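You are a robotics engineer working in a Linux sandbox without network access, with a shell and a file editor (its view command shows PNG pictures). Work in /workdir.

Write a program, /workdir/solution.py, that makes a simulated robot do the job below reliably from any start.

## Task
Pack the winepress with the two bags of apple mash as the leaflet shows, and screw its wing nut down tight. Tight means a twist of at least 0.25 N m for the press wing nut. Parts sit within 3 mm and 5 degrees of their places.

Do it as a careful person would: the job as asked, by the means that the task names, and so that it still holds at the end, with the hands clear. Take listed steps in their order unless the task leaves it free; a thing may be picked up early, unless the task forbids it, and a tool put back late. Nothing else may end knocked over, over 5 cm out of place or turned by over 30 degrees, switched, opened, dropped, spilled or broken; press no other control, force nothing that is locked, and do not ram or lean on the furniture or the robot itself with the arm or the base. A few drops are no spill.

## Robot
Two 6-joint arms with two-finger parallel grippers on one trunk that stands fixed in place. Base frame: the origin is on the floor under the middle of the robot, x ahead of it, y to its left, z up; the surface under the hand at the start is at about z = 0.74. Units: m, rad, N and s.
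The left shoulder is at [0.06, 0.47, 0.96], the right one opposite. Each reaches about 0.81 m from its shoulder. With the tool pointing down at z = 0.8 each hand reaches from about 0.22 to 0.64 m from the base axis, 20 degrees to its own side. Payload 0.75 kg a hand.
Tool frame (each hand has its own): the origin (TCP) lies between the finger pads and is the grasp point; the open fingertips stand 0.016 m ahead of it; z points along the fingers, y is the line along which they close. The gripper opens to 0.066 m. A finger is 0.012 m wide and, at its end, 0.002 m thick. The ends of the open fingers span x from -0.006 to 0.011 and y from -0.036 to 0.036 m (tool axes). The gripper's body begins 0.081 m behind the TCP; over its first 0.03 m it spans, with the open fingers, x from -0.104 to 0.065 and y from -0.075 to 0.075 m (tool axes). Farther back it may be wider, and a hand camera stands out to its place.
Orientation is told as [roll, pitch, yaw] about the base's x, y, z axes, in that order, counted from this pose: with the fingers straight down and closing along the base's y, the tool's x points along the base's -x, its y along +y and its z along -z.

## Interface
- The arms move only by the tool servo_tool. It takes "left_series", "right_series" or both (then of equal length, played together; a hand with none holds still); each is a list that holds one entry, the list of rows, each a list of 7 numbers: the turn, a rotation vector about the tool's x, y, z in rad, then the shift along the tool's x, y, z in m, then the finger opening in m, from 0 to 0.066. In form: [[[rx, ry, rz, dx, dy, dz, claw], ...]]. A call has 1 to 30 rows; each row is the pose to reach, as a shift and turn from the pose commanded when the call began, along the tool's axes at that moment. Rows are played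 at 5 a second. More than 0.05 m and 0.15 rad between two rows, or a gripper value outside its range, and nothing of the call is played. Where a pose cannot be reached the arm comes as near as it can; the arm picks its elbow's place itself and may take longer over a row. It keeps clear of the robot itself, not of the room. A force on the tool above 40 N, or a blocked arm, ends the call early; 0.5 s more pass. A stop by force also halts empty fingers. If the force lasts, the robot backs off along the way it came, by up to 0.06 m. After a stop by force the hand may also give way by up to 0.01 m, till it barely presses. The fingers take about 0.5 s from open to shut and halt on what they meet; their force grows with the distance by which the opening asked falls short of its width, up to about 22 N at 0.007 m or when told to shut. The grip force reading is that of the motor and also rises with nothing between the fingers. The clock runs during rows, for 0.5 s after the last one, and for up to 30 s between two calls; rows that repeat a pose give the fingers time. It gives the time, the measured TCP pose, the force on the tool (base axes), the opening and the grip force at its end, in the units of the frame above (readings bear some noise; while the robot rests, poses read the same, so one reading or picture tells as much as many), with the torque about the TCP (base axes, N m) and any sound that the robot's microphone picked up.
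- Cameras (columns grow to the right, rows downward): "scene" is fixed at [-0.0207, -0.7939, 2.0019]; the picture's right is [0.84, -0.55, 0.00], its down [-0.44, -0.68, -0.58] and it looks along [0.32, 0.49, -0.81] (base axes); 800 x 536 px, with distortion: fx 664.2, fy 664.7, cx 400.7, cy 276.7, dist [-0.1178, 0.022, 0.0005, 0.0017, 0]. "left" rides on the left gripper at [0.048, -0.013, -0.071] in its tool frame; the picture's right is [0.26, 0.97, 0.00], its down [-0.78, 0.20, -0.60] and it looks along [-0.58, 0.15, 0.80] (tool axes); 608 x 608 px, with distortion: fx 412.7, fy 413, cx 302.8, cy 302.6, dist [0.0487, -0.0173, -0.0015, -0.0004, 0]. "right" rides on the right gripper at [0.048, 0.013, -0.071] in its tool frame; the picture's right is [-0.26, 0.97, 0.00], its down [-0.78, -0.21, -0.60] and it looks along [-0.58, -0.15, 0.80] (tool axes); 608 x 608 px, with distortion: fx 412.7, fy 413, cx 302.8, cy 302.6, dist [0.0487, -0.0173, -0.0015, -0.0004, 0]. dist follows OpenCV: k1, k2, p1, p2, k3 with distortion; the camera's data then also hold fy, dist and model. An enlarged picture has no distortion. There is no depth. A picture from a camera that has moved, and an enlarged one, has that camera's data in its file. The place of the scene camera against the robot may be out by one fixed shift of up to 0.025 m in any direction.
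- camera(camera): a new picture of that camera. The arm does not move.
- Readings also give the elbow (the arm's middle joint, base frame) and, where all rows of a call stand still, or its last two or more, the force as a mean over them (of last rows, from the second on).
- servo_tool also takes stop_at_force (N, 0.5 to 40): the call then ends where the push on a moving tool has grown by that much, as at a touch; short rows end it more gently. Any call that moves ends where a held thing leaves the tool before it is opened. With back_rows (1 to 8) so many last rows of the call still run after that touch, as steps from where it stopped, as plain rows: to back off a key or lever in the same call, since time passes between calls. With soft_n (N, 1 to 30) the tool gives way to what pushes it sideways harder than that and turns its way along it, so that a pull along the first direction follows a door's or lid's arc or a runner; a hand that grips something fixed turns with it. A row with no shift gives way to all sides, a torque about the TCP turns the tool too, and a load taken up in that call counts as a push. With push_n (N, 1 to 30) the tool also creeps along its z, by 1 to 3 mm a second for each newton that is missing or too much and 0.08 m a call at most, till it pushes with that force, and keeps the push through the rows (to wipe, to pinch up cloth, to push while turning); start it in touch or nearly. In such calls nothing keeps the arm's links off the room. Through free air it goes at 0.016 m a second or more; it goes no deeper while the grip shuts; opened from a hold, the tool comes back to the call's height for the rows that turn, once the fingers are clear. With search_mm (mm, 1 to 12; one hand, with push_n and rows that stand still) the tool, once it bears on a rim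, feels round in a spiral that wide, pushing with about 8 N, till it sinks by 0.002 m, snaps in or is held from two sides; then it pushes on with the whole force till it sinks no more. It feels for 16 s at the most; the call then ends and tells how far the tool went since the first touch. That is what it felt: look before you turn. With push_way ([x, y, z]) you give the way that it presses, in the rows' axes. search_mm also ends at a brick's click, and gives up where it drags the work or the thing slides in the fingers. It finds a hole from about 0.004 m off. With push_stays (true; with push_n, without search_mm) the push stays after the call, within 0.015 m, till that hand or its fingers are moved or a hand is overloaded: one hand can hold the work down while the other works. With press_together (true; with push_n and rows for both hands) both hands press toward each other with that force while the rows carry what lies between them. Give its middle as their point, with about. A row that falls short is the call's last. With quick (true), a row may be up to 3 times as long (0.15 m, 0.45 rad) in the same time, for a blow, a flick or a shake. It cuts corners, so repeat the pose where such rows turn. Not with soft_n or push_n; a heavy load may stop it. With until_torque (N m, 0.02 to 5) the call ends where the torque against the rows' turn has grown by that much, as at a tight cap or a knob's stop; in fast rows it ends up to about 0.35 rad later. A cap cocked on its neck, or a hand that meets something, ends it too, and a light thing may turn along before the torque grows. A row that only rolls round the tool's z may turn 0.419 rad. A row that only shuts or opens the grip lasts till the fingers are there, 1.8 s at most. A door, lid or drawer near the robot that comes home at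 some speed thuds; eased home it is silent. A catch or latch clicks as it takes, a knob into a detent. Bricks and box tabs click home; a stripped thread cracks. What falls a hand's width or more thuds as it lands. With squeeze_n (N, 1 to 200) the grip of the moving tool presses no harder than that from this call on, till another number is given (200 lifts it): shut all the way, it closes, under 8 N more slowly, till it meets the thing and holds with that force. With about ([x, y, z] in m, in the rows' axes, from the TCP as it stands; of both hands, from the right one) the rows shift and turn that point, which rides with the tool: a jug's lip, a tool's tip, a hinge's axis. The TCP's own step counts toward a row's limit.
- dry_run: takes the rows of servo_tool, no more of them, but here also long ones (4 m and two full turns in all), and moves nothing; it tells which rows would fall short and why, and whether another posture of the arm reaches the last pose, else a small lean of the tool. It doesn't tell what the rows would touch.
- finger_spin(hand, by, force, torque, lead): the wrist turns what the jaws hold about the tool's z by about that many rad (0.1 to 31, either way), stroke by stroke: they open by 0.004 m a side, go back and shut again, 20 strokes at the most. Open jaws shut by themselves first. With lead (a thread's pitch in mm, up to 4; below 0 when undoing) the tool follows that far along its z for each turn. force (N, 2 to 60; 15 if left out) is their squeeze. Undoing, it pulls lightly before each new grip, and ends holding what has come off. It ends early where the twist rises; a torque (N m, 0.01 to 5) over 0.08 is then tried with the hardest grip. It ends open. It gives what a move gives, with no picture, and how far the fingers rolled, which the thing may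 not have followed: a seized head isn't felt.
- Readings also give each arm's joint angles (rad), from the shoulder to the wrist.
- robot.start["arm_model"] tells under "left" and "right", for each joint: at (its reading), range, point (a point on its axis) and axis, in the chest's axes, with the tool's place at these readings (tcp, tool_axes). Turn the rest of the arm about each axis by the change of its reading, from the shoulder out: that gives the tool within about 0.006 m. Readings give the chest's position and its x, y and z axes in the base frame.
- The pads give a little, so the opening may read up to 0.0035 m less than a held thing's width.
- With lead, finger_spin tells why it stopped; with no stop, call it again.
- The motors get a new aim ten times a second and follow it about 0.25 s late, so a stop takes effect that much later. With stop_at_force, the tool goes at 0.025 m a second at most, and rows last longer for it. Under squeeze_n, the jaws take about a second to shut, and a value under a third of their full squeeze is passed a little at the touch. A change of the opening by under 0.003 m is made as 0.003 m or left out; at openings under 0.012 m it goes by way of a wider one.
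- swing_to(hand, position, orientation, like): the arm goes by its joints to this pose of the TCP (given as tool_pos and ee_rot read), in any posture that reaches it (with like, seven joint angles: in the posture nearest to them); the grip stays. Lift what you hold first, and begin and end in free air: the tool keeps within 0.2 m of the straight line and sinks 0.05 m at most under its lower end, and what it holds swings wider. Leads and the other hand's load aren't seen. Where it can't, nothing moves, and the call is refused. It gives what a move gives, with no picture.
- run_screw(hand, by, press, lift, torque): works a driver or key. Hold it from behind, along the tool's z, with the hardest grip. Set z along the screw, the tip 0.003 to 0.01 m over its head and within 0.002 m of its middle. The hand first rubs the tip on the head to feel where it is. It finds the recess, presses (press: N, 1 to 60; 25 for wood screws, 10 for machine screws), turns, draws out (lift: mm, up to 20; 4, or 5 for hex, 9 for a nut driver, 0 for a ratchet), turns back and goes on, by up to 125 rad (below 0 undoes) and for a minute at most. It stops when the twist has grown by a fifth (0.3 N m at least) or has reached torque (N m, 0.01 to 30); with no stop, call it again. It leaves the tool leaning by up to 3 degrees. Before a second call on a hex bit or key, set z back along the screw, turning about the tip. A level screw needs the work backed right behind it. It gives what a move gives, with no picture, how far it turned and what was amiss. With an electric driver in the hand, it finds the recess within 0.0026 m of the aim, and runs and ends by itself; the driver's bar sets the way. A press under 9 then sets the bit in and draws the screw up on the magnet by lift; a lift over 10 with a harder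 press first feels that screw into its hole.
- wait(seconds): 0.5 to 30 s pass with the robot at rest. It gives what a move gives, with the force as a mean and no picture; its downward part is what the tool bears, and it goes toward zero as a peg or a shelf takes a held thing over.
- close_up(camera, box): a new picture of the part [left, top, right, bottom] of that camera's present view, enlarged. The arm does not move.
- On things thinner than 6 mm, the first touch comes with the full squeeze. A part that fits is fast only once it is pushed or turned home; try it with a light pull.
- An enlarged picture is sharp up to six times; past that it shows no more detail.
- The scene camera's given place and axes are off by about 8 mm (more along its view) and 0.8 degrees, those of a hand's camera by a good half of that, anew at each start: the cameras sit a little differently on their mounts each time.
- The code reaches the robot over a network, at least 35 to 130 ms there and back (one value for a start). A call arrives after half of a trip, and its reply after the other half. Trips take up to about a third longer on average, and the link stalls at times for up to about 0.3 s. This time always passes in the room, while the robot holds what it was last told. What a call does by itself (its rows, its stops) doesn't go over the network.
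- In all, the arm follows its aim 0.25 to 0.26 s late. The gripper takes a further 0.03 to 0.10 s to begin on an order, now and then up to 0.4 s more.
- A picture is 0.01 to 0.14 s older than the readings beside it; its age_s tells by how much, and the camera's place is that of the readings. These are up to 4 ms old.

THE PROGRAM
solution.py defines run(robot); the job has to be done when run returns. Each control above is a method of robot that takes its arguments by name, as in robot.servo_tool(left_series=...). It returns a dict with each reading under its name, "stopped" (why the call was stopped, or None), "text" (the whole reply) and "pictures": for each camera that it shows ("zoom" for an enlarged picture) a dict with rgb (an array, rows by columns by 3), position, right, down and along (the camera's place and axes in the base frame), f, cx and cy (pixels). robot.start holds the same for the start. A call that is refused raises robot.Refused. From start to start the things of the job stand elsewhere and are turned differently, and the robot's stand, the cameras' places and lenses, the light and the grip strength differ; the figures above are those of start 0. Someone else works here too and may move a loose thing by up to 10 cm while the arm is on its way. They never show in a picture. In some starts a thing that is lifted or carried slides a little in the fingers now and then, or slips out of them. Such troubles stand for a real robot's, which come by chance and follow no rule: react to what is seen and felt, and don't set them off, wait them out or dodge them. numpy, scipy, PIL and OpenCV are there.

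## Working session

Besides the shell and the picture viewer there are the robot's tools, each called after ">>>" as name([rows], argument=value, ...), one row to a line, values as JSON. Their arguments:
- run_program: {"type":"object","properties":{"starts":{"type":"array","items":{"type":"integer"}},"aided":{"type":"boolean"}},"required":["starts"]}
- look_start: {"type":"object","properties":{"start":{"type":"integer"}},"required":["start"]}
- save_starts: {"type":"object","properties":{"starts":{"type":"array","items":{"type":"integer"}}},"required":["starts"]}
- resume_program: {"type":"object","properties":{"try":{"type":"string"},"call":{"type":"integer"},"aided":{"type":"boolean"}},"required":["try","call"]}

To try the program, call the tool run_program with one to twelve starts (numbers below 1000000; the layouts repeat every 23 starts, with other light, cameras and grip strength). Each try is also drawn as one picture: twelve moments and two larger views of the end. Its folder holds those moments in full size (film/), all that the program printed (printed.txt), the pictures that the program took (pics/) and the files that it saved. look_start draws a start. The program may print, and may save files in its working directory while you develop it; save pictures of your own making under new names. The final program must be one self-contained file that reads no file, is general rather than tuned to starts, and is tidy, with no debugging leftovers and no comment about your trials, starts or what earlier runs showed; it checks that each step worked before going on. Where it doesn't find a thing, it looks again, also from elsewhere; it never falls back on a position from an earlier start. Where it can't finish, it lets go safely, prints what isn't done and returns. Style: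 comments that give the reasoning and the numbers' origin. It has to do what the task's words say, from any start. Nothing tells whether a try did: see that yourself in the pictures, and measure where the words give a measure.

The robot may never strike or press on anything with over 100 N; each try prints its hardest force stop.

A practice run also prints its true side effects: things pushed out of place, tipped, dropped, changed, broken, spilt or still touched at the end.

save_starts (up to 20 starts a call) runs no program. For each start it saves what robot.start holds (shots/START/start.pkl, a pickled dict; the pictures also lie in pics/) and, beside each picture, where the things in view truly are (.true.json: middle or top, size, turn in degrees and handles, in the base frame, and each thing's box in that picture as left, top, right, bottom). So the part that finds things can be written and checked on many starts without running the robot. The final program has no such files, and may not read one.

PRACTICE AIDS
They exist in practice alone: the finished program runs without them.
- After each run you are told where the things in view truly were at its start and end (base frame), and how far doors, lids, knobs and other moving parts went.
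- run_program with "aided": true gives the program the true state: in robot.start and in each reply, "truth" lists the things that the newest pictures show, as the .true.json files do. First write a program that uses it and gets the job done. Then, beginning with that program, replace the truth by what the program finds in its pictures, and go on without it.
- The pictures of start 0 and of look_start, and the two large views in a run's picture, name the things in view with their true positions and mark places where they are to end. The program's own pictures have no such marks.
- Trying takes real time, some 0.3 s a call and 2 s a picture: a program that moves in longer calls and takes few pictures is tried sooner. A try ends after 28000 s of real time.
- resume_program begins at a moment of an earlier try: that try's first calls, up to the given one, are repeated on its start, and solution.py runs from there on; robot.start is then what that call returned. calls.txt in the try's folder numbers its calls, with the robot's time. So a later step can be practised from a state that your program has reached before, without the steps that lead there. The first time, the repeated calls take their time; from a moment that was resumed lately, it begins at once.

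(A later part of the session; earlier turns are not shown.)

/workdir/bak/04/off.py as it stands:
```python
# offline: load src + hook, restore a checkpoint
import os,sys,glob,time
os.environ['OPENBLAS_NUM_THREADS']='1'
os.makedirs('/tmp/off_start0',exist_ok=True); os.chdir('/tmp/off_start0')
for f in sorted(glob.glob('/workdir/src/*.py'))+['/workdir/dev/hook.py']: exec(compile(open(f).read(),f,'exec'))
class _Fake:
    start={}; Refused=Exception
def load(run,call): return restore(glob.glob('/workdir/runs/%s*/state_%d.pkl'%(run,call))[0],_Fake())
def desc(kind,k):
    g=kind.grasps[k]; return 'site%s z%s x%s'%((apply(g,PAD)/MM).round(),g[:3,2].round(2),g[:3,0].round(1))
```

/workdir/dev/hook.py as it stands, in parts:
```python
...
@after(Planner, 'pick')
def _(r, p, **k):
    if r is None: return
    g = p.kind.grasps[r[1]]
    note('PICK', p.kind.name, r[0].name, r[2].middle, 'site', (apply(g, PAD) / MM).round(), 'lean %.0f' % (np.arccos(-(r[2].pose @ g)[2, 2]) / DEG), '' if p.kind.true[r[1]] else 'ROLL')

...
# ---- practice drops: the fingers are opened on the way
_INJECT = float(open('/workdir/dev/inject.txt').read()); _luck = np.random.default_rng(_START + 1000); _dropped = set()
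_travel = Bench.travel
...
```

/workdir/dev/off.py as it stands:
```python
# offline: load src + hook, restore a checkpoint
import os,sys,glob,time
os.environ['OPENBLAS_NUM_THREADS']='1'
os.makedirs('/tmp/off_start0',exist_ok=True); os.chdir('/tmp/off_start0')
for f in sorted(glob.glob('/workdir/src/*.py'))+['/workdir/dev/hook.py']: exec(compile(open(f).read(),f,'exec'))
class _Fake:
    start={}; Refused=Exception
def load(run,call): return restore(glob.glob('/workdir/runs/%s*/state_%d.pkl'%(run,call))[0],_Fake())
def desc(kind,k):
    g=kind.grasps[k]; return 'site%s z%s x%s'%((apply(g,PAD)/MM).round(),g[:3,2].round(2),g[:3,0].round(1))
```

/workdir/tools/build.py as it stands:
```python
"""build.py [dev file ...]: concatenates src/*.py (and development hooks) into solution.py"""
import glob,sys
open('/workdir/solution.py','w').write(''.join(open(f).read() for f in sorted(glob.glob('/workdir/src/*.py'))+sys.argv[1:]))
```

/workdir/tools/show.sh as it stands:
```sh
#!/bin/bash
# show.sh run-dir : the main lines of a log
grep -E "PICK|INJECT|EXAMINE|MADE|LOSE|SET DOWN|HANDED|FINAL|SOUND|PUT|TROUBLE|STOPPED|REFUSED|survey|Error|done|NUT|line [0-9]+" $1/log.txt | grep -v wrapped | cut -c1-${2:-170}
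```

```bash
cd /workdir && sed -i 's/def _(r, p, \*\*k):/def _(r, p, *a, **k):/' dev/hook.py && time python3 dev/plan_dry.py 2>&1 | sed 's/ //;s/; /;/g' | cut -c1-200
```

```text
023s bag r28;bag l0 FERRY;bag r28;bas r28;bas l0 FERRY;bas r28;pin r10;pin r36;boa l44;boa l0 FERRY;boa r28;blo r28;blo r28;blo r10;blo r28;win r20;crank r24
115s bag r28;bag l36;bas r28;bas l20 FERRY;bas r36;pin r10;pin r36;boa l28;boa l44;blo r28;blo r28;blo r20;blo r28;win r20;crank r24
217s bag r20;bag l36;bas r28;bas r44;pin r0;pin r28;boa l44;boa l0 FERRY;boa r28;blo r28;blo r28;blo r20;blo r20;win r20;crank r16
315s bag r20;bag l44;bas r28;bas l28 FERRY;bas r28;pin r10;pin r36;boa r28;boa l0 FERRY;boa r28;blo r28;blo r28;blo r20;blo r28;win r20;crank r24
412s bag r20;bag l44;bas r28;bas r28;pin r0;pin r10;boa l52;boa l20 FERRY;boa r20;blo r28;blo r28;blo r20;blo r20;win r10;crank r12
510s bag l28;bag r44;bas l28;bas r36;pin r20;pin l28;boa l28;boa l44;blo r28;blo r52;blo r28;blo r52;win r44;crank r40
616s bag r28;bag l28 FERRY;bag r44;bas r28;bas l20 FERRY;bas r52;pin r20;pin r44;boa r44;boa l0 FERRY;boa r28;blo r28;blo r36;blo r28;blo r52;win r28;crank r32
720s bag r20;bag r28;bas l52;bas r44;pin r0;pin r10;boa l52;boa l0 FERRY;boa r20;blo r28;blo r28;blo r20;blo r20;win r10;crank r12
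821s bag r36;bag r0 FERRY;bag r20;bas r28;bas l52 FERRY;bas r28;pin r0;pin r20;boa l0 FERRY;boa r28;boa l0 FERRY;boa r28;blo r28;blo r28;blo r20;blo r28;win r20;crank r20
917s bag r28;bag r44;bas r28;bas l28 FERRY;bas r36;pin r20;pin r44;boa l0 FERRY;boa r28;boa l28 FERRY;boa r44;blo r28;blo r36;blo r28;blo r52;win r36;crank r32
1017s bag r20;bag l28;bas r28;bas l44;pin r0;pin r28;boa l36;boa l0 FERRY;boa r28;blo r28;blo r28;blo r20;blo r28;win r20;crank r16
1122s bag r20;bag l20 FERRY;bag r28;bas r28;bas r36;pin r0;pin r10;boa l52;boa l10 FERRY;boa r28;blo r28;blo r28;blo r20;blo r20;win r10;crank r12
1222s bag r28;bag l10 FERRY;bag r20;bas r28;bas l44 FERRY;bas r28;pin r10;pin r36;boa l52;boa l28 FERRY;boa r28;blo r20;blo r28;blo r20;blo r28;win r20;crank r24
1314s bag r28;bag r36;bas r28;bas l52;pin r10;pin r36;boa l52;boa l0 FERRY;boa r28;blo r28;blo r28;blo r20;blo r28;win r36;crank r24
1416s bag l36;bag l20;bas r36;bas l36;pin r10;pin r44;boa l28;boa l44;blo r20;blo r28;blo r28;blo r10;win r28;crank r24
1515s bag r28;bag r28;bas l44;bas r36 FERRY;bas r28;pin r0;pin r28;boa l36;boa l0 FERRY;boa r28;blo r28;blo r28;blo r20;blo r20;win r20;crank r16
1610s bag l44;bag l20 FERRY;bag l28;bas r28;bas l36;pin r20;pin r52 FERRY;pin l46;boa l28;boa l44;blo r28;blo r52;blo r28;blo r52;win r44;crank r40
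1718s bag r20;bag l0 FERRY;bag r28;bas r28;bas l52;pin r10;pin r36;boa l0 FERRY;boa r28;boa l24R FERRY;boa r36;blo r28;blo r28;blo r20;blo r25R FERRY;blo r28;win r36;crank r24
1823s bag l28;bag r28;bas l36;bas r44;pin r10;pin r44;boa l28;boa l36;blo r28;blo r28;blo r28;blo r0;win r20;crank r24
1923s bag l0 FERRY;bag r20;bag l10 FERRY;bag r28;bas r28;bas l52 FERRY;bas r28;pin r10;pin r36;boa l52;boa l0 FERRY;boa r28;blo r28;blo r28;blo r20;blo r27R FERRY;blo r28;win r20;crank r24
tilt,extra height percentiles 50 75 90 100 [[  5.  10.  21.  90.]
[ 42. 102. 128. 205.]
[  3.   4.   5.   6.]
[  2.   4.  14.  85.]]
real	2m57.639s
user	5m41.513s
sys	0m3.136s
```

```bash
cd /workdir && echo 0.4 > dev/inject.txt && sed -i "s|_INJECT = float(open('/workdir/dev/inject.txt').read());|_INJECT = float(open('/workdir/dev/inject.txt').read()) * (_START >= 2300);|" dev/hook.py && python3 tools/build.py dev/hook.py
```

```text
(no output)
```

>>> run_program(starts=[16,17,9,14,2302,2307,2310,2318], aided=true)

```text
start 16: the program ran to its end; ended at 1712 s after 1154 calls; force stops 0; side effects: none; picture: runs/020_start16/film.png
truly, at the start (base frame, m): apple mash bag middle [0.33, 0.026, 0.774], turned -97.0 degrees; basket half middle [0.501, 0.198, 0.785], turned -68.0 degrees; locking pin middle [0.386, -0.129, 0.768], turned -95.0 degrees; press board middle [0.37, 0.416, 0.755], turned -93.0 degrees; press block middle [0.354, -0.359, 0.751], turned 111.0 degrees; press block middle [0.422, -0.454, 0.751], turned -23.0 degrees; apple mash bag middle [0.656, 0.339, 0.774], turned 21.0 degrees; basket half middle [0.612, -0.152, 0.785], turned 23.0 degrees; locking pin middle [0.382, -0.181, 0.768], turned -95.0 degrees; press board middle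 [0.349, 0.267, 0.755], turned 60.0 degrees; press block middle [0.432, -0.342, 0.751], turned -90.0 degrees; press block middle [0.599, -0.378, 0.751], turned 177.0 degrees; press wing nut middle [0.532, -0.286, 0.757], turned -16.0 degrees; pin holder middle [0.384, -0.155, 0.755], turned -95.0 degrees
truly, at the end (base frame, m): apple mash bag middle [0.531, -0.001, 0.838], turned -90.0 degrees; basket half middle [0.535, 0.001, 0.841], turned -90.0 degrees; locking pin middle [0.499, 0.076, 0.884], turned 91.0 degrees; press board middle [0.53, 0.0, 0.887], turned -89.0 degrees; press block middle [0.471, 0.002, 0.935], turned -91.0 degrees; press block middle [0.5, -0.028, 0.913], turned 179.0 degrees; apple mash bag middle [0.469, 0.001, 0.838], turned 90.0 degrees; basket half middle [0.464, 0.0, 0.841], turned 90.0 degrees; locking pin middle [0.5, -0.075, 0.884], turned 91.0 degrees; press board middle [0.471, 0.001, 0.887], turned 87.0 degrees; press block middle [0.501, 0.029, 0.913], turned 180.0 degrees; press block middle [0.528, 0.0, 0.935], turned -90.0 degrees; press wing nut middle [0.5, 0.0, 0.963], turned 43.0 degrees
Trying again: the left arm was stopped: stopped in row 12 (left hand): the held thing left the tool; the commanded pose is now the measured one.
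Trying again: the right arm can't reach there.
The wing nut is tight, at about 0.47 N m.

start 17: the program ran to its end; ended at 1651 s after 1106 calls; force stops 0; side effects: none; picture: runs/020_start17/film.png
truly, at the start (base frame, m): apple mash bag middle [0.341, 0.254, 0.774], turned 141.0 degrees; basket half middle [0.585, 0.056, 0.785], turned 48.0 degrees; locking pin middle [0.391, -0.302, 0.768], turned -103.0 degrees; press board middle [0.668, 0.24, 0.755], turned 100.0 degrees; press block middle [0.359, -0.458, 0.751], turned -15.0 degrees; press block middle [0.684, -0.215, 0.751], turned 114.0 degrees; apple mash bag middle [0.36, -0.022, 0.774], turned -173.0 degrees; basket half middle [0.665, -0.417, 0.785], turned 168.0 degrees; locking pin middle [0.38, -0.353, 0.768], turned -103.0 degrees; press board middle [0.549, 0.213, 0.755], turned 45.0 degrees; press block middle [0.365, -0.174, 0.751], turned -90.0 degrees; press block middle [0.504, -0.423, 0.751], turned 3.0 degrees; press wing nut middle [0.538, -0.228, 0.757], turned 156.0 degrees; pin holder middle [0.385, -0.327, 0.755], turned -103.0 degrees
truly, at the end (base frame, m): apple mash bag middle [0.469, -0.1, 0.838], turned 90.0 degrees; basket half middle [0.464, -0.1, 0.841], turned 90.0 degrees; locking pin middle [0.499, -0.175, 0.884], turned 91.0 degrees; press board middle [0.53, -0.099, 0.887], turned -90.0 degrees; press block middle [0.502, -0.072, 0.913], turned 179.0 degrees; press block middle [0.529, -0.101, 0.935], turned 90.0 degrees; apple mash bag middle [0.532, -0.1, 0.838], turned -90.0 degrees; basket half middle [0.536, -0.1, 0.841], turned -91.0 degrees; locking pin middle [0.501, -0.025, 0.884], turned 92.0 degrees; press board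 middle [0.472, -0.1, 0.887], turned 90.0 degrees; press block middle [0.471, -0.099, 0.935], turned -91.0 degrees; press block middle [0.501, -0.128, 0.913], turned 180.0 degrees; press wing nut middle [0.5, -0.1, 0.963], turned 90.0 degrees
The wing nut is tight, at about 0.51 N m.

start 9: the program ran to its end; ended at 1786 s after 1186 calls; force stops 0; side effects: none; picture: runs/020_start9/film.png
truly, at the start (base frame, m): apple mash bag middle [0.467, 0.164, 0.774], turned -113.0 degrees; basket half middle [0.623, 0.087, 0.785], turned -29.0 degrees; locking pin middle [0.434, -0.231, 0.768], turned -90.0 degrees; press board middle [0.426, 0.337, 0.755], turned -81.0 degrees; press block middle [0.475, -0.569, 0.751], turned -66.0 degrees; press block middle [0.5, -0.471, 0.751], turned 32.0 degrees; apple mash bag middle [0.391, -0.061, 0.774], turned 125.0 degrees; basket half middle [0.662, -0.47, 0.785], turned 20.0 degrees; locking pin middle [0.434, -0.283, 0.768], turned -90.0 degrees; press board middle [0.686, 0.258, 0.755], turned 1.0 degrees; press block middle [0.375, -0.496, 0.751], turned -85.0 degrees; press block middle [0.361, -0.232, 0.751], turned -112.0 degrees; press wing nut middle [0.608, -0.265, 0.757], turned 50.0 degrees; pin holder middle [0.434, -0.257, 0.755], turned -90.0 degrees
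truly, at the end (base frame, m): apple mash bag middle [0.579, -0.1, 0.838], turned -88.0 degrees; basket half middle [0.586, -0.1, 0.841], turned -90.0 degrees; locking pin middle [0.55, -0.025, 0.884], turned -90.0 degrees; press board middle [0.524, -0.099, 0.887], turned 90.0 degrees; press block middle [0.55, -0.071, 0.913], turned -180.0 degrees; press block middle [0.523, -0.1, 0.935], turned -91.0 degrees; apple mash bag middle [0.52, -0.1, 0.838], turned 88.0 degrees; basket half middle [0.515, -0.1, 0.841], turned 91.0 degrees; locking pin middle [0.551, -0.175, 0.884], turned 90.0 degrees; press board middle [0.577, -0.1, 0.887], turned -90.0 degrees; press block middle [0.551, -0.126, 0.913], turned 0.0 degrees; press block middle [0.578, -0.099, 0.935], turned -90.0 degrees; press wing nut middle [0.55, -0.1, 0.963], turned 35.0 degrees
Trying again: the right arm was stopped: stopped in row 8 (right hand): the arm was blocked; the commanded pose is now the measured one.
Trying again: the basket half is not where it was.
Not done: a bag is not in its place.
The wing nut is tight, at about 0.42 N m.

start 14: the program ran to its end; ended at 1574 s after 1067 calls; force stops 0; side effects: none; picture: runs/020_start14/film.png
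truly, at the start (base frame, m): apple mash bag middle [0.589, 0.121, 0.774], turned -91.0 degrees; basket half middle [0.665, 0.259, 0.785], turned 90.0 degrees; locking pin middle [0.329, -0.192, 0.768], turned -95.0 degrees; press board middle [0.409, 0.34, 0.755], turned 15.0 degrees; press block middle [0.364, -0.452, 0.751], turned 128.0 degrees; press block middle [0.553, -0.384, 0.751], turned -25.0 degrees; apple mash bag middle [0.325, 0.161, 0.774], turned 133.0 degrees; basket half middle [0.593, -0.135, 0.785], turned -97.0 degrees; locking pin middle [0.325, -0.244, 0.768], turned -95.0 degrees; press board middle [0.471, 0.182, 0.755], turned -20.0 degrees; press block middle [0.295, -0.016, 0.751], turned 145.0 degrees; press block middle [0.537, -0.462, 0.751], turned -152.0 degrees; press wing nut middle [0.452, -0.264, 0.757], turned 121.0 degrees; pin holder middle [0.327, -0.218, 0.755], turned -95.0 degrees
truly, at the end (base frame, m): apple mash bag middle [0.479, -0.05, 0.838], turned -94.0 degrees; basket half middle [0.414, -0.05, 0.841], turned 91.0 degrees; locking pin middle [0.45, -0.125, 0.884], turned 87.0 degrees; press board middle [0.422, -0.049, 0.887], turned 91.0 degrees; press block middle [0.45, -0.021, 0.913], turned 0.0 degrees; press block middle [0.45, -0.078, 0.913], turned 180.0 degrees; apple mash bag middle [0.419, -0.049, 0.838], turned 90.0 degrees; basket half middle [0.485, -0.049, 0.841], turned -90.0 degrees; locking pin middle [0.449, 0.026, 0.884], turned 92.0 degrees; press board middle [0.478, -0.05, 0.887], turned -90.0 degrees; press block middle [0.422, -0.05, 0.935], turned 90.0 degrees; press block middle [0.477, -0.05, 0.935], turned -91.0 degrees; press wing nut middle [0.45, -0.05, 0.963], turned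 -136.0 degrees; pin holder middle [0.327, -0.218, 0.755], turned -95.0 degrees
Trying again: the block is not where it was.
The wing nut is tight, at about 0.42 N m.

start 2302: the program ran to its end; ended at 453 s after 257 calls; force stops 0; side effects: none; picture: runs/020_start2302/film.png
truly, at the start (base frame, m): apple mash bag middle [0.369, 0.16, 0.774], turned 29.0 degrees; basket half middle [0.498, 0.112, 0.785], turned -101.0 degrees; locking pin middle [0.343, -0.222, 0.768], turned -129.0 degrees; press board middle [0.326, 0.361, 0.755], turned 140.0 degrees; press block middle [0.509, -0.498, 0.751], turned 20.0 degrees; press block middle [0.444, -0.412, 0.751], turned -107.0 degrees; apple mash bag middle [0.296, -0.098, 0.774], turned 75.0 degrees; basket half middle [0.585, -0.157, 0.785], turned 86.0 degrees; locking pin middle [0.31, -0.262, 0.768], turned -129.0 degrees; press board middle [0.538, 0.361, 0.755], turned 130.0 degrees; press block middle [0.309, -0.393, 0.751], turned -65.0 degrees; press block middle [0.621, -0.412, 0.751], turned 55.0 degrees; press wing nut middle [0.573, -0.297, 0.757], turned -176.0 degrees; pin holder middle [0.327, -0.242, 0.755], turned -129.0 degrees
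truly, at the end (base frame, m): apple mash bag middle [0.42, -0.099, 0.838], turned 90.0 degrees; basket half middle [0.498, 0.112, 0.785], turned -101.0 degrees; locking pin middle [0.343, -0.222, 0.768], turned -129.0 degrees; press board middle [0.326, 0.361, 0.755], turned 140.0 degrees; press block middle [0.509, -0.498, 0.751], turned 20.0 degrees; press block middle [0.444, -0.412, 0.751], turned -107.0 degrees; apple mash bag middle [0.339, -0.01, 0.762], turned 79.0 degrees; basket half middle [0.585, -0.157, 0.785], turned 86.0 degrees; locking pin middle [0.31, -0.262, 0.768], turned -129.0 degrees; press board middle [0.538, 0.361, 0.755], turned 130.0 degrees; press block middle [0.309, -0.393, 0.751], turned -65.0 degrees; press block middle [0.621, -0.412, 0.751], turned 55.0 degrees; press wing nut middle [0.573, -0.297, 0.757], turned -176.0 degrees; pin holder middle [0.327, -0.242, 0.755], turned -129.0 degrees
Trying again: practice drop.
Trying again: no grasp reaches a bag.
Trying again: no grasp reaches a bag.
Trying again: no grasp reaches a bag.
Trying again: no grasp reaches a bag.
Trying again: no grasp reaches a bag.
Trying again: no grasp reaches a bag.
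Trying again: no grasp reaches a bag.
Trying again: no grasp reaches a bag.
Trying again: no grasp reaches a bag.
Trying again: no grasp reaches a bag.
Trying again: no grasp reaches a bag.
Trying again: no grasp reaches a bag.
Trying again: no grasp reaches a bag.
Stopping: it did not work out after many tries.
Not done: a bag is not in its place.
Not done: a basket half is not in its place.
Not done: a basket half is not in its place.
Not done: a pin is not in its place.
Not done: a pin is not in its place.
Not done: a board is not in its place.
Not done: a board is not in its place.
Not done: a block is not in its place.
Not done: a block is not in its place.
Not done: a block is not in its place.
Not done: a block is not in its place.
Not done: the wing nut is not tight.

start 2307: the program ran to its end; ended at 312 s after 215 calls; force stops 0; side effects: none; picture: runs/020_start2307/film.png
truly, at the start (base frame, m): apple mash bag middle [0.316, -0.009, 0.774], turned 1.0 degrees; basket half middle [0.571, 0.132, 0.785], turned 164.0 degrees; locking pin middle [0.315, -0.27, 0.768], turned -113.0 degrees; press board middle [0.413, 0.328, 0.755], turned -90.0 degrees; press block middle [0.335, -0.614, 0.751], turned -105.0 degrees; press block middle [0.538, -0.604, 0.751], turned -43.0 degrees; apple mash bag middle [0.393, 0.055, 0.774], turned 180.0 degrees; basket half middle [0.575, -0.293, 0.785], turned 41.0 degrees; locking pin middle [0.295, -0.318, 0.768], turned -113.0 degrees; press board middle [0.343, 0.167, 0.755], turned 143.0 degrees; press block middle [0.297, -0.476, 0.751], turned 157.0 degrees; press block middle [0.597, -0.505, 0.751], turned 139.0 degrees; press wing nut middle [0.429, -0.354, 0.757], turned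 -85.0 degrees; pin holder middle [0.305, -0.294, 0.755], turned -113.0 degrees
truly, at the end (base frame, m): apple mash bag middle [0.326, -0.03, 0.762], turned 37.0 degrees; basket half middle [0.571, 0.132, 0.785], turned 164.0 degrees; locking pin middle [0.315, -0.27, 0.768], turned -113.0 degrees; press board middle [0.413, 0.328, 0.755], turned -90.0 degrees; press block middle [0.335, -0.614, 0.751], turned -105.0 degrees; press block middle [0.538, -0.604, 0.751], turned -43.0 degrees; apple mash bag middle [0.481, -0.149, 0.838], turned -90.0 degrees; basket half middle [0.575, -0.293, 0.785], turned 41.0 degrees; locking pin middle [0.295, -0.318, 0.768], turned -113.0 degrees; press board middle [0.343, 0.167, 0.755], turned 143.0 degrees; press block middle [0.297, -0.476, 0.751], turned 157.0 degrees; press block middle [0.597, -0.505, 0.751], turned 139.0 degrees; press wing nut middle [0.429, -0.354, 0.757], turned -85.0 degrees; pin holder middle [0.305, -0.294, 0.755], turned -113.0 degrees
Trying again: practice drop.
Trying again: no grasp reaches a bag.
Trying again: no grasp reaches a bag.
Trying again: no grasp reaches a bag.
Trying again: no grasp reaches a bag.
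Trying again: no grasp reaches a bag.
Trying again: no grasp reaches a bag.
Trying again: no grasp reaches a bag.
Trying again: no grasp reaches a bag.
Trying again: no grasp reaches a bag.
Trying again: no grasp reaches a bag.
Trying again: no grasp reaches a bag.
Trying again: no grasp reaches a bag.
Stopping: it did not work out after many tries.
Not done: a bag is not in its place.
Not done: a basket half is not in its place.
Not done: a basket half is not in its place.
Not done: a pin is not in its place.
Not done: a pin is not in its place.
Not done: a board is not in its place.
Not done: a board is not in its place.
Not done: a block is not in its place.
Not done: a block is not in its place.
Not done: a block is not in its place.
Not done: a block is not in its place.
Not done: the wing nut is not tight.

start 2310: the program ran to its end; ended at 6053 s after 2068 calls; force stops 0; side effects: cider half is still touched; picture: runs/020_start2310/film.png
truly, at the start (base frame, m): apple mash bag middle [0.308, -0.018, 0.774], turned -134.0 degrees; basket half middle [0.603, 0.026, 0.785], turned -88.0 degrees; locking pin middle [0.36, -0.329, 0.768], turned -121.0 degrees; press board middle [0.327, 0.204, 0.755], turned -131.0 degrees; press block middle [0.417, -0.472, 0.751], turned 3.0 degrees; press block middle [0.379, -0.538, 0.751], turned 23.0 degrees; apple mash bag middle [0.462, 0.156, 0.774], turned 132.0 degrees; basket half middle [0.579, -0.236, 0.785], turned 93.0 degrees; locking pin middle [0.333, -0.373, 0.768], turned -121.0 degrees; press board middle [0.555, 0.276, 0.755], turned 28.0 degrees; press block middle [0.558, -0.473, 0.751], turned 27.0 degrees; press block middle [0.318, -0.221, 0.751], turned 77.0 degrees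; press wing nut middle [0.457, -0.309, 0.757], turned -81.0 degrees; pin holder middle [0.347, -0.351, 0.755], turned -121.0 degrees
truly, at the end (base frame, m): apple mash bag middle [0.482, -0.1, 0.838], turned -90.0 degrees; basket half middle [0.486, -0.101, 0.841], turned -90.0 degrees; locking pin middle [0.36, -0.329, 0.768], turned -121.0 degrees; press board middle [0.327, 0.204, 0.755], turned -131.0 degrees; press block middle [0.417, -0.472, 0.751], turned 3.0 degrees; press block middle [0.379, -0.538, 0.751], turned 23.0 degrees; apple mash bag middle [0.419, -0.101, 0.838], turned 90.0 degrees; basket half middle [0.068, -0.137, 0.865], turned 59.0 degrees; locking pin middle [0.333, -0.373, 0.768], turned -121.0 degrees; press board middle [0.555, 0.276, 0.755], turned 28.0 degrees; press block middle [0.558, -0.473, 0.751], turned 27.0 degrees; press block middle [0.318, -0.221, 0.751], turned 77.0 degrees; press wing nut middle [0.457, -0.309, 0.757], turned -81.0 degrees
Trying again: practice drop.
Trying again: no basket half is in sight.
Trying again: no basket half is in sight.
Trying again: no basket half is in sight.
Trying again: no basket half is in sight.
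Trying again: no basket half is in sight.
Trying again: no basket half is in sight.
Trying again: no basket half is in sight.
Trying again: no basket half is in sight.
Trying again: no basket half is in sight.
Trying again: no basket half is in sight.
Trying again: no basket half is in sight.
Trying again: no basket half is in sight.
Trying again: no basket half is in sight.
Stopping: it did not work out after many tries.
Not done: a basket half is not in its place.
Not done: a pin is not in its place.
Not done: a pin is not in its place.
Not done: a board is not in its place.
Not done: a board is not in its place.
Not done: a block is not in its place.
Not done: a block is not in its place.
Not done: a block is not in its place.
Not done: a block is not in its place.
Not done: the wing nut is not tight.

start 2318: the program ran to its end; ended at 1105 s after 685 calls; force stops 0; side effects: none; picture: runs/020_start2318/film.png
truly, at the start (base frame, m): apple mash bag middle [0.425, 0.235, 0.774], turned -97.0 degrees; basket half middle [0.553, 0.048, 0.785], turned -169.0 degrees; locking pin middle [0.298, -0.246, 0.768], turned -94.0 degrees; press board middle [0.305, 0.235, 0.755], turned 115.0 degrees; press block middle [0.33, -0.028, 0.751], turned 169.0 degrees; press block middle [0.392, -0.357, 0.751], turned -4.0 degrees; apple mash bag middle [0.403, 0.102, 0.774], turned -98.0 degrees; basket half middle [0.58, -0.231, 0.785], turned 103.0 degrees; locking pin middle [0.294, -0.298, 0.768], turned -94.0 degrees; press board middle [0.46, 0.354, 0.755], turned -160.0 degrees; press block middle [0.363, -0.465, 0.751], turned -107.0 degrees; press block middle [0.591, -0.469, 0.751], turned -114.0 degrees; press wing nut middle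 [0.441, -0.246, 0.757], turned -117.0 degrees; pin holder middle [0.296, -0.272, 0.755], turned -94.0 degrees
truly, at the end (base frame, m): apple mash bag middle [0.42, -0.05, 0.838], turned 90.0 degrees; basket half middle [0.415, -0.049, 0.841], turned 91.0 degrees; locking pin middle [0.451, -0.124, 0.884], turned 91.0 degrees; press board middle [0.305, 0.235, 0.755], turned 115.0 degrees; press block middle [0.33, -0.028, 0.751], turned 169.0 degrees; press block middle [0.392, -0.357, 0.751], turned -4.0 degrees; apple mash bag middle [0.48, -0.05, 0.838], turned -90.0 degrees; basket half middle [0.484, -0.049, 0.841], turned -89.0 degrees; locking pin middle [0.57, -0.144, 0.744], turned -169.0 degrees; press board middle [0.46, 0.354, 0.755], turned -160.0 degrees; press block middle [0.363, -0.465, 0.751], turned -107.0 degrees; press block middle [0.591, -0.469, 0.751], turned -114.0 degrees; press wing nut middle [0.441, -0.246, 0.757], turned -115.0 degrees; pin holder middle [0.296, -0.272, 0.755], turned -94.0 degrees
Trying again: practice drop.
Trying again: practice drop.
Trying again: the pin does not go home.
Trying again: the pin is not where it was.
Trying again: no grasp reaches a pin.
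Trying again: no grasp reaches a pin.
Trying again: no grasp reaches a pin.
Trying again: no grasp reaches a pin.
Trying again: no grasp reaches a pin.
Trying again: no grasp reaches a pin.
Trying again: no grasp reaches a pin.
Trying again: no grasp reaches a pin.
Trying again: no grasp reaches a pin.
Trying again: no grasp reaches a pin.
Trying again: no grasp reaches a pin.
Stopping: it did not work out after many tries.
Not done: a pin is not in its place.
Not done: a board is not in its place.
Not done: a board is not in its place.
Not done: a block is not in its place.
Not done: a block is not in its place.
Not done: a block is not in its place.
Not done: a block is not in its place.
Not done: the wing nut is not tight.
```

```bash
cd /workdir && for s in 16 9 14; do echo == $s; tools/show.sh runs/020_start$s 150 | grep -vE "PICK|NUT|survey f"; done; grep -h FINAL runs/020_start17/log.txt
```

```text
== 16
[121 217] PUT f85 bag True 134 0.85 <0.5 -1.3 0.0 | 0.0 -0.0 -0.3> TRUE <-0.0 -1.0 0.0 | 0.0> real 117
[152 265] SET DOWN True
[214 334] PUT f115 bag True 148 0.99 <-0.6 -0.8 0.0 | 0.0 -0.0 -0.3> TRUE <-1.0 -1.0 0.0 | 0.0> real 177
[282 428] PUT f139 basket half True 364 0.87 <-0.4 -1.4 0.0 | -0.0 -0.0 -0.4> TRUE <-0.5 -1.0 0.0 | 0.0> real 231
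[346 502] PUT f165 basket half True 457 0.92 <0.1 0.7 0.1 | 0.0 -0.0 -0.1> TRUE <-0.5 1.0 0.0 | 0.0> real 275
[398 576] PUT f190 pin True 95 0.97 <1.4 0.6 0.0 | -0.0 -0.0 0.7> TRUE <2.0 0.5 0.0 | 1.0> real 314
[423 622] LOSE pin [0.4  0.07 0.75]
[423 622] SET DOWN True
[436 645] EXAMINE [0.39 0.06 0.74] 3
[436 645] MADE OUT f218 pin None
[436 645] MADE OUT f232 pin None
[443 665] EXAMINE [0.54 0.01 0.74] 3
[443 665] MADE OUT f247 pin [0.4  0.07 0.74] up [ 0.01 -1.    0.05] err [ 1.  1. -0.] tilt 90
[443 665] survey done; missing [] cpu 40
[503 746] PUT f270 pin True 136 0.98 <-1.0 -0.2 0.0 | -0.0 0.0 0.4> TRUE <-1.0 -0.5 0.0 | 1.0> real 408
[521 770] SOUND heard: thud
[521 770] STOPPED servo_tool stopped in row 12 (left hand): the held thing left the tool; the commanded pose is now the measured one
[521 770] TROUBLE f274 the left arm was stopped: stopped in row 12 (left hand): the held thing left the tool; the commanded pose is now the measured o
[524 774] LOSE board [0.39 0.05 0.9 ]
[539 804] EXAMINE [ 0.5  -0.01  0.87] 3
[539 804] MADE OUT f296 board None
[539 804] PUT f299 basket half True 347 0.78 <1.9 0.0 -0.0 | -0.1 -0.0 -0.0> TRUE <0.5 1.0 0.0 | 0.0> real 439
[539 804] PUT f301 basket half True 905 0.76 <-1.6 0.5 -0.3 | 0.1 0.1 -0.2> TRUE <-1.5 -0.0 0.0 | 0.0> real 440
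[539 804] MADE OUT f314 board None
[546 829] EXAMINE [0.39 0.05 0.75] 3
[546 829] MADE OUT f329 board [0.39 0.06 0.75] up [0. 0. 1.] err [ 1.  0. -1.] tilt 0
[546 829] survey done; missing [] cpu 58
[616 912] PUT f365 board True 325 0.76 <-1.3 -1.1 0.0 | 0.0 -0.1 -2.6> TRUE <-0.5 -1.0 0.0 | -3.0> real 498
[677 984] PUT f387 board True 367 0.92 <0.8 -0.6 0.0 | 0.0 -0.0 0.9> TRUE <0.5 0.0 0.0 | 1.0> real 537
[730 1063] TROUBLE f415 the right arm can't reach there
[738 1070] survey done; missing [] cpu 68
[775 1112] PUT f442 block True 179 0.94 <-0.0 -0.5 0.0 | 0.0 0.0 -0.1> TRUE <0.0 0.0 0.0 | 0.0> real 602
[834 1187] PUT f464 block True 145 0.98 <0.4 1.1 -0.0 | 0.0 -0.0 -0.0> TRUE <1.0 1.0 0.0 | 0.0> real 638
[882 1254] PUT f484 block True 191 0.94 <-0.8 -0.9 0.0 | 0.0 0.0 0.0> TRUE <-1.0 -1.0 0.0 | 0.0> real 673
[923 1309] PUT f503 block True 119 0.95 <-0.8 0.3 0.0 | -0.0 -0.0 0.0> TRUE <0.0 -0.0 0.0 | 0.0> real 698
[982 1386] PUT f525 wing nut True 501 0.95 <0.5 -0.0 -0.0 | 0.0 -0.1 0.5> TRUE <0.0 -0.0 0.0 | 1.0> real 742
[1154 1711] FINAL win<1.4 0 8 | 15>tilt1 bag<0 -1 0 | 0> bag<-0 -1 0 | 0> blo<1 1 0 | -0> blo<0 -0 0 | 0> blo<0 0 0 | -1> boa<1.5 0 0 | 1> bas<-0.5 1 
[1154 1711] done real 861 cpu 84
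== 9
[94 170] PUT f79 bag True 208 0.99 <-1.3 0.9 0.0 | 0.0 -0.0 -0.5> TRUE <-2.0 -0.0 0.0 | -1.0> real 98
[113 192] STOPPED servo_tool stopped in row 8 (right hand): the arm was blocked; the commanded pose is now the measured one
[113 192] TROUBLE f83 the right arm was stopped: stopped in row 8 (right hand): the arm was blocked; the commanded pose is now the measured one
[126 211] SET DOWN True
[134 218] survey done; missing [] cpu 18
[190 282] PUT f119 bag True 124 1.00 <-0.9 -0.6 -0.0 | 0.0 -0.0 0.5> TRUE <-2.0 0.0 0.0 | 2.0> real 162
[238 341] PUT f146 basket half True 434 0.82 <-0.6 -0.8 0.0 | 0.0 -0.0 -0.2> TRUE <-0.5 -1.0 0.0 | 0.0> real 200
[260 379] SET DOWN True
[264 388] LOSE basket half [0.43 0.03 0.79]
[264 388] TROUBLE f156 the basket half is not where it was
[280 416] EXAMINE [ 0.43 -0.    0.77] 3
[280 416] MADE OUT f178 basket half None
[280 416] MADE OUT f191 basket half None
[286 437] EXAMINE [ 0.53 -0.12  0.87] 3
[286 437] MADE OUT f205 basket half None
[286 437] PUT f208 basket half True 1258 0.81 <-1.5 -1.5 0.2 | 0.0 -0.0 -0.1> TRUE <-0.5 -1.0 0.0 | 0.0> real 258
[286 437] MADE OUT f220 basket half None
[297 472] EXAMINE [ 0.68 -0.12  0.74] 3
[297 472] MADE OUT f234 basket half None
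[297 472] MADE OUT f246 basket half None
[308 506] EXAMINE [0.6  0.01 0.74] 3
[308 506] MADE OUT f259 basket half None
[308 506] MADE OUT f272 basket half None
[315 528] EXAMINE [ 0.38 -0.12  0.74] 3
[315 528] MADE OUT f286 basket half None
[315 528] MADE OUT f299 basket half None
[323 554] EXAMINE [ 0.45 -0.25  0.74] 3
[323 554] MADE OUT f313 basket half None
[323 554] MADE OUT f326 basket half None
[332 577] EXAMINE [ 0.6  -0.25  0.74] 3
[332 577] MADE OUT f335 basket half None
[332 577] MADE OUT f345 basket half None
[332 577] survey done; missing ['basket half'] cpu 67
[347 615] EXAMINE [ 0.43 -0.    0.77] 3
[347 615] MADE OUT f367 basket half [ 0.4  -0.04  0.78] up [0. 0. 1.] err [ 0. -0. -0.] tilt 0
[347 615] survey done; missing [] cpu 71
[390 668] PUT f391 basket half True 428 0.81 <-0.9 -0.5 0.0 | -0.0 -0.0 -0.1> TRUE <-1.5 -1.0 0.0 | 0.0> real 387
[449 760] PUT f413 basket half True 915 0.90 <-1.0 0.2 0.1 | -0.0 -0.1 0.0> TRUE <-1.5 1.0 0.0 | 0.0> real 437
[505 830] PUT f433 pin True 117 0.95 <0.9 0.1 0.0 | -0.0 0.0 0.5> TRUE <1.0 0.5 0.0 | 0.0> real 472
[551 884] PUT f456 pin True 97 0.91 <0.1 0.0 0.0 | 0.0 -0.0 0.3> TRUE <-0.0 0.5 0.0 | -0.0> real 501
[575 930] SET DOWN True
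[631 994] PUT f486 board True 333 0.85 <-2.0 -0.2 0.0 | -0.0 -0.0 0.1> TRUE <-2.5 -0.0 0.0 | 0.0> real 556
[670 1061] SET DOWN True
[715 1122] PUT f510 board True 377 0.95 <-1.3 -0.1 0.0 | 0.0 -0.0 0.4> TRUE <-1.5 0.0 0.0 | 0.0> real 612
[752 1171] PUT f529 block True 190 0.99 <-0.4 -1.1 0.0 | -0.0 0.0 0.3> TRUE <-1.0 -2.0 0.0 | 1.0> real 635
[797 1238] PUT f550 block True 199 0.98 <-0.2 0.4 0.0 | 0.0 0.0 0.5> TRUE <0.0 1.0 -0.0 | 1.0> real 667
[845 1296] PUT f570 block True 185 0.98 <0.4 0.5 -0.0 | 0.0 0.0 -0.4> TRUE <-0.0 1.0 0.0 | 0.0> real 699
[898 1360] PUT f590 block True 147 0.99 <0.1 -0.2 0.0 | -0.0 -0.0 0.2> TRUE <2.0 0.0 0.0 | -0.0> real 732
[956 1426] PUT f616 wing nut True 440 0.96 <-0.0 -0.2 -0.0 | -0.0 0.0 0.3> TRUE <-0.0 0.0 -0.0 | 0.0> real 769
[1186 1786] FINAL bag<-2 0 0 | 2> win<0 -0 -11 | 5> boa<-1.5 0 0 | 0> blo<-0 1 0 | -1> bag<-1 -0 0 | -2> boa<-2.5 -1 0 | 0> blo<0 1 -0 | 0> blo<1 -0 0
[1186 1786] done real 901 cpu 114
== 14
[112 209] PUT f80 bag True 107 0.95 <-1.0 0.6 -0.0 | 0.0 0.0 -1.0> TRUE <-2.0 -0.0 0.0 | -4.0> real 112
[154 256] PUT f100 bag True 170 0.98 <-0.1 -0.8 0.0 | 0.0 -0.0 -0.1> TRUE <-0.0 -1.0 0.0 | 0.0> real 140
[213 326] PUT f127 basket half True 399 0.80 <0.6 1.6 0.0 | 0.0 -0.0 0.3> TRUE <0.5 1.0 -0.0 | 0.0> real 182
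[278 406] PUT f157 basket half True 764 0.91 <-0.9 -1.3 0.0 | -0.0 -0.0 -0.3> TRUE <-1.5 -1.0 -0.0 | 0.0> real 228
[331 481] PUT f180 pin True 101 0.89 <0.2 0.5 0.0 | 0.0 -0.0 -0.1> TRUE <1.0 0.5 -0.0 | 1.0> real 272
[389 558] PUT f206 pin True 93 0.91 <-0.6 -1.3 0.0 | 0.0 -0.0 0.8> TRUE <-1.0 -1.5 0.0 | -0.0> real 312
[442 625] PUT f231 board True 302 0.75 <-2.2 1.9 0.1 | 0.0 -0.1 0.0> TRUE <-1.5 1.0 -0.0 | 0.0> real 350
[484 678] PUT f257 board True 347 0.83 <-0.6 0.1 0.1 | -0.0 -0.1 1.3> TRUE <-0.5 -1.0 -0.0 | 1.0> real 380
[542 768] PUT f279 board True 439 0.91 <-0.3 -1.1 0.0 | 0.0 -0.0 -0.5> TRUE <-0.5 0.0 -0.0 | 0.0> real 429
[550 789] LOSE block [ 0.54 -0.38  0.75]
[550 789] TROUBLE f281 the block is not where it was
[566 817] EXAMINE [ 0.47 -0.35  0.75] 3
[566 817] MADE OUT f299 block [ 0.47 -0.35  0.75] up [0. 0. 1.] err [-1. -1. -2.] tilt 0
[566 817] survey done; missing [] cpu 47
[617 890] PUT f320 block True 184 0.95 <-0.1 -0.4 0.0 | 0.0 0.0 0.1> TRUE <0.0 0.0 -0.0 | 0.0> real 493
[669 970] PUT f340 block True 181 0.99 <-0.4 0.5 0.0 | -0.0 0.0 0.4> TRUE <0.0 1.0 0.0 | 1.0> real 534
[716 1036] PUT f360 block True 179 0.97 <-0.4 1.5 0.0 | 0.0 -0.0 0.1> TRUE <0.0 2.0 -0.0 | -0.0> real 569
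[774 1106] PUT f380 block True 193 0.94 <-0.6 0.5 -0.0 | 0.0 0.0 0.5> TRUE <-1.0 0.0 -0.0 | 1.0> real 602
[837 1199] PUT f410 wing nut True 451 0.96 <-0.3 0.2 -0.1 | -0.0 -0.1 -0.2> TRUE <-0.0 -0.0 -0.0 | 0.0> real 646
[1067 1574] FINAL bag<-2 -0 0 | -4> boa<-0.5 0 -0 | 0> win<0.7 0.7 2 | 15>tilt2 boa<-0.5 -1 -0 | 1> bag<-0 -1 0 | 0> blo<0 0 0 | 0> bas<-0.5 1 -0 | 0>
[1067 1574] done real 786 cpu 75
[1106 1651] FINAL boa<1.5 1 0 | 0> bag<0 -0 0 | 0> win<0 0 -11 | 0> boa<-0.5 -0 0 | 0> bag<1 0 0 | 0> blo<-1 -1 0 | 0> blo<1 1 -0 | -1> bas<0.5 -0 0 | 0> pin<-1 0.5 -0 | 1> pin<1 -0.5 0 | 2> bas<0.5 -0 -0 | -1> blo<2 0 -0 | -1> blo<-1 -0 0 | 0>
```

```bash
cd /workdir && for s in 2302 2307 2310 2318; do echo == $s; tools/show.sh runs/020_start$s 150 | grep -vE "NUT|survey f|no grasp|survey done" | head -32; done
```

```text
== 2302
[69 162] EXAMINE [ 0.58 -0.17  0.77] 3
[69 162] MADE OUT f81 basket half None
[69 162] MADE OUT f92 basket half None
[75 183] EXAMINE [ 0.46 -0.11  0.87] 3
[75 183] MADE OUT f107 basket half [ 0.59 -0.16  0.79] up [0. 0. 1.] err [ 2. 12.  1.] tilt 0
[75 183] PICK bag right [ 0.3  -0.11  0.77] site [ 30. -21.  50.] lean 20 
[92 219] INJECT bag [ 0.37 -0.07  0.97] above table 180
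[93 220] TROUBLE f112 practice drop
[96 224] LOSE bag [ 0.35 -0.05  0.96]
[103 230] LOSE basket half [ 0.59 -0.16  0.79]
[110 249] EXAMINE [ 0.46 -0.11  0.87] 3
[110 249] MADE OUT f138 basket half None
[110 249] MADE OUT f151 bag [ 0.34 -0.02  0.79] up [0.94 0.11 0.33] err [-0.  4. 23.] tilt 90
[110 249] MADE OUT f165 basket half None
[118 279] EXAMINE [ 0.35 -0.02  0.77] 3
[118 279] MADE OUT f180 basket half None
[118 279] MADE OUT f194 basket half None
[125 298] EXAMINE [ 0.37 -0.07  0.76] 3
[125 298] MADE OUT f209 basket half None
[125 298] MADE OUT f223 basket half None
[131 318] EXAMINE [ 0.59 -0.16  0.76] 3
[131 318] MADE OUT f238 basket half None
[131 318] MADE OUT f252 basket half [ 0.59 -0.17  0.79] up [0. 0. 1.] err [-1. -2.  5.] tilt 0
[132 318] PICK bag left [0.37 0.14 0.77] site [ 30. -21.  50.] lean 36 
[180 385] PUT f274 bag True 167 0.94 <-0.3 -1.2 0.0 | 0.0 -0.0 -0.3> TRUE <-1.0 -1.0 0.0 | 0.0> real 244
[256 398] TROUBLE f406 it did not work out after many tries
[257 398] FINAL bag<-1 -1 0 | 0>
[257 398] done real 365 cpu 107
== 2307
[58 133] PICK bag right [0.35 0.05 0.77] site [ 30. -21.  50.] lean 20 
[115 216] PUT f84 bag True 148 0.94 <0.2 0.8 0.0 | 0.0 -0.0 0.3> TRUE <-0.0 1.0 -0.0 | 0.0> real 124
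[116 216] PICK bag right [ 0.28 -0.02  0.77] site [30. 21. 56.] lean 28 
[128 237] INJECT bag [ 0.31 -0.07  0.9 ] above table 94
[129 239] TROUBLE f88 practice drop
[132 243] LOSE bag [ 0.33 -0.06  0.87]
[145 263] EXAMINE [ 0.41 -0.16  0.87] 3
[145 263] MADE OUT f112 bag [ 0.29 -0.03  0.76] up [-1.    0.03  0.03] err [-0.  1. -1.] tilt 90
[214 276] TROUBLE f234 it did not work out after many tries
[215 276] FINAL bag<-0 1 -0 | 0>
[215 276] done real 250 cpu 58
== 2310
[60 139] PICK bag right [ 0.29 -0.03  0.77] site [ 30. -21.  50.] lean 20 
[102 208] PUT f85 bag True 144 0.83 <0.7 -0.5 0.0 | 0.0 -0.0 0.2> TRUE <1.0 0.0 -0.0 | 0.0> real 125
[103 208] PICK bag left [0.44 0.15 0.77] site [ 30. -21.  56.] lean 36 
[163 279] PUT f123 bag True 154 0.94 <0.2 0.4 0.0 | 0.0 -0.0 -0.7> TRUE <-0.0 1.0 0.0 | 0.0> real 167
[164 279] PICK basket half right [ 0.56 -0.24  0.79] site [ 61. -12.  86.] lean 28 
[180 310] INJECT basket half [ 0.33 -0.19  1.06] above table 232
[181 312] SOUND heard: thud
[181 312] TROUBLE f127 practice drop
[184 315] LOSE basket half [ 0.34 -0.16  1.02]
[197 337] EXAMINE [ 0.43 -0.11  0.87] 3
[197 337] MADE OUT f151 basket half None
[197 337] PUT f154 bag True 115 0.87 <-0.2 0.9 0.0 | 0.0 0.0 1.1> TRUE <-0.0 1.0 0.0 | 0.0> real 204
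[197 337] MADE OUT f167 basket half None
[203 358] EXAMINE [ 0.24 -0.67  0.77] 3
[203 358] MADE OUT f180 basket half None
[203 358] MADE OUT f192 basket half None
[210 382] EXAMINE [ 0.33 -0.19  0.76] 3
[210 382] MADE OUT f207 basket half None
[210 382] MADE OUT f221 basket half None
[218 405] EXAMINE [ 0.58 -0.11  0.74] 3
[218 405] MADE OUT f236 basket half None
[218 405] MADE OUT f250 basket half None
[227 437] EXAMINE [0.51 0.02 0.74] 3
[227 437] MADE OUT f264 basket half None
[227 437] MADE OUT f275 basket half None
[234 460] EXAMINE [0.36 0.02 0.74] 3
[234 460] MADE OUT f286 basket half None
[234 460] MADE OUT f297 basket half None
[241 481] EXAMINE [ 0.28 -0.11  0.74] 3
[241 481] MADE OUT f312 basket half None
[241 481] MADE OUT f324 basket half None
[249 507] EXAMINE [ 0.36 -0.24  0.74] 3
== 2318
[79 197] EXAMINE [0.61 0.06 0.77] 3
[79 197] MADE OUT f85 basket half [0.57 0.05 0.79] up [0. 0. 1.] err [-15. -64.   3.] tilt 0
[79 197] PICK bag right [0.42 0.11 0.77] site [ 30. -21.  50.] lean 20 
[100 239] INJECT bag [0.35 0.06 0.86] above table 68
[101 241] TROUBLE f90 practice drop
[104 245] LOSE bag [0.35 0.09 0.84]
[112 254] LOSE basket half [0.57 0.05 0.79]
[119 278] EXAMINE [ 0.46 -0.04  0.87] 3
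[119 278] MADE OUT f116 basket half None
[119 278] MADE OUT f129 bag None
[119 278] MADE OUT f143 basket half None
[119 278] MADE OUT f156 bag None
[129 317] EXAMINE [0.62 0.12 0.77] 3
[129 317] MADE OUT f171 basket half [0.59 0.12 0.79] up [0. 0. 1.] err [ 2. -0.  2.] tilt 0
[129 317] MADE OUT f182 bag None
[129 317] MADE OUT f193 bag None
[136 340] EXAMINE [0.35 0.06 0.76] 3
[136 340] MADE OUT f208 bag [0.35 0.09 0.77] up [0. 0. 1.] err [2. 2. 1.] tilt 0
[137 340] PICK bag right [0.35 0.09 0.77] site [ 30. -21.  50.] lean 20 
[191 416] PUT f231 bag True 149 0.93 <-0.8 -0.5 0.0 | 0.0 -0.0 -0.1> TRUE <-1.0 0.0 -0.0 | 0.0> real 226
[192 416] PICK bag left [0.44 0.24 0.77] site [ 30. -21.  56.] lean 28 
[253 501] PUT f253 bag True 145 0.92 <-1.1 0.8 0.0 | 0.0 -0.0 -0.1> TRUE <-1.0 -0.0 -0.0 | 0.0> real 270
[254 501] PICK basket half left [0.59 0.12 0.79] site [ 61. -12.  86.] lean 28 
[312 585] PUT f278 basket half True 422 0.73 <-0.4 2.5 0.0 | -0.0 -0.0 1.0> TRUE <-0.5 2.0 -0.0 | 1.0> real 315
[313 585] PICK basket half right [ 0.43 -0.04  0.84] site [ 61. -12.  86.] lean 28 
[347 631] PUT f299 basket half True 429 0.85 <-0.6 -1.5 0.0 | -0.0 -0.0 0.0> TRUE <-0.5 -1.0 -0.0 | 0.0> real 340
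[348 631] PICK basket half right [ 0.59 -0.22  0.78] site [61. 12. 86.] lean 44 
[366 665] INJECT basket half [ 0.58 -0.15  0.95] above table 113
[367 667] TROUBLE f303 practice drop
[370 671] LOSE basket half [ 0.54 -0.15  0.91]
[383 693] EXAMINE [ 0.46 -0.04  0.87] 3
[383 693] MADE OUT f325 basket half None
```

```bash
cd /workdir && ls runs/020_start*/exam_* | sed 's/.*start//' | awk -F/ '{a[$1]=a[$1]" "substr($2,6,length($2)-9)} END{for(k in a) print k":"substr(a[k],1,120)}'; python3 - <<'EOF'
import cv2,glob,numpy as np
ims=[]
for d,i in (('020_start2302',0),('020_start2302',2),('020_start9',0),('020_start16',0)):
    f=sorted(glob.glob('/workdir/runs/%s/e*.jpg'%d))[i]; ims.append(cv2.resize(cv2.imread(f),None,fx=.6,fy=.6,interpolation=cv2.INTER_AREA))
cv2.imwrite('/tmp/m.png',np.vstack(ims))
EOF
```

```text
9: 280 286 297 308 315 323 332 347
14: 566
16: 436 443 539 546
17: 63 647
2302: 110 118 125 131 69 75
2307: 145
2310: 1007 1014 1024 1034 1040 1047 1056 1062 1075 1081 1087 1096 1102 1108 1117 1124 1138 1145 1154 1164 1171 1178 1188 1195
2318: 119 129 136 383 392 615 79
```

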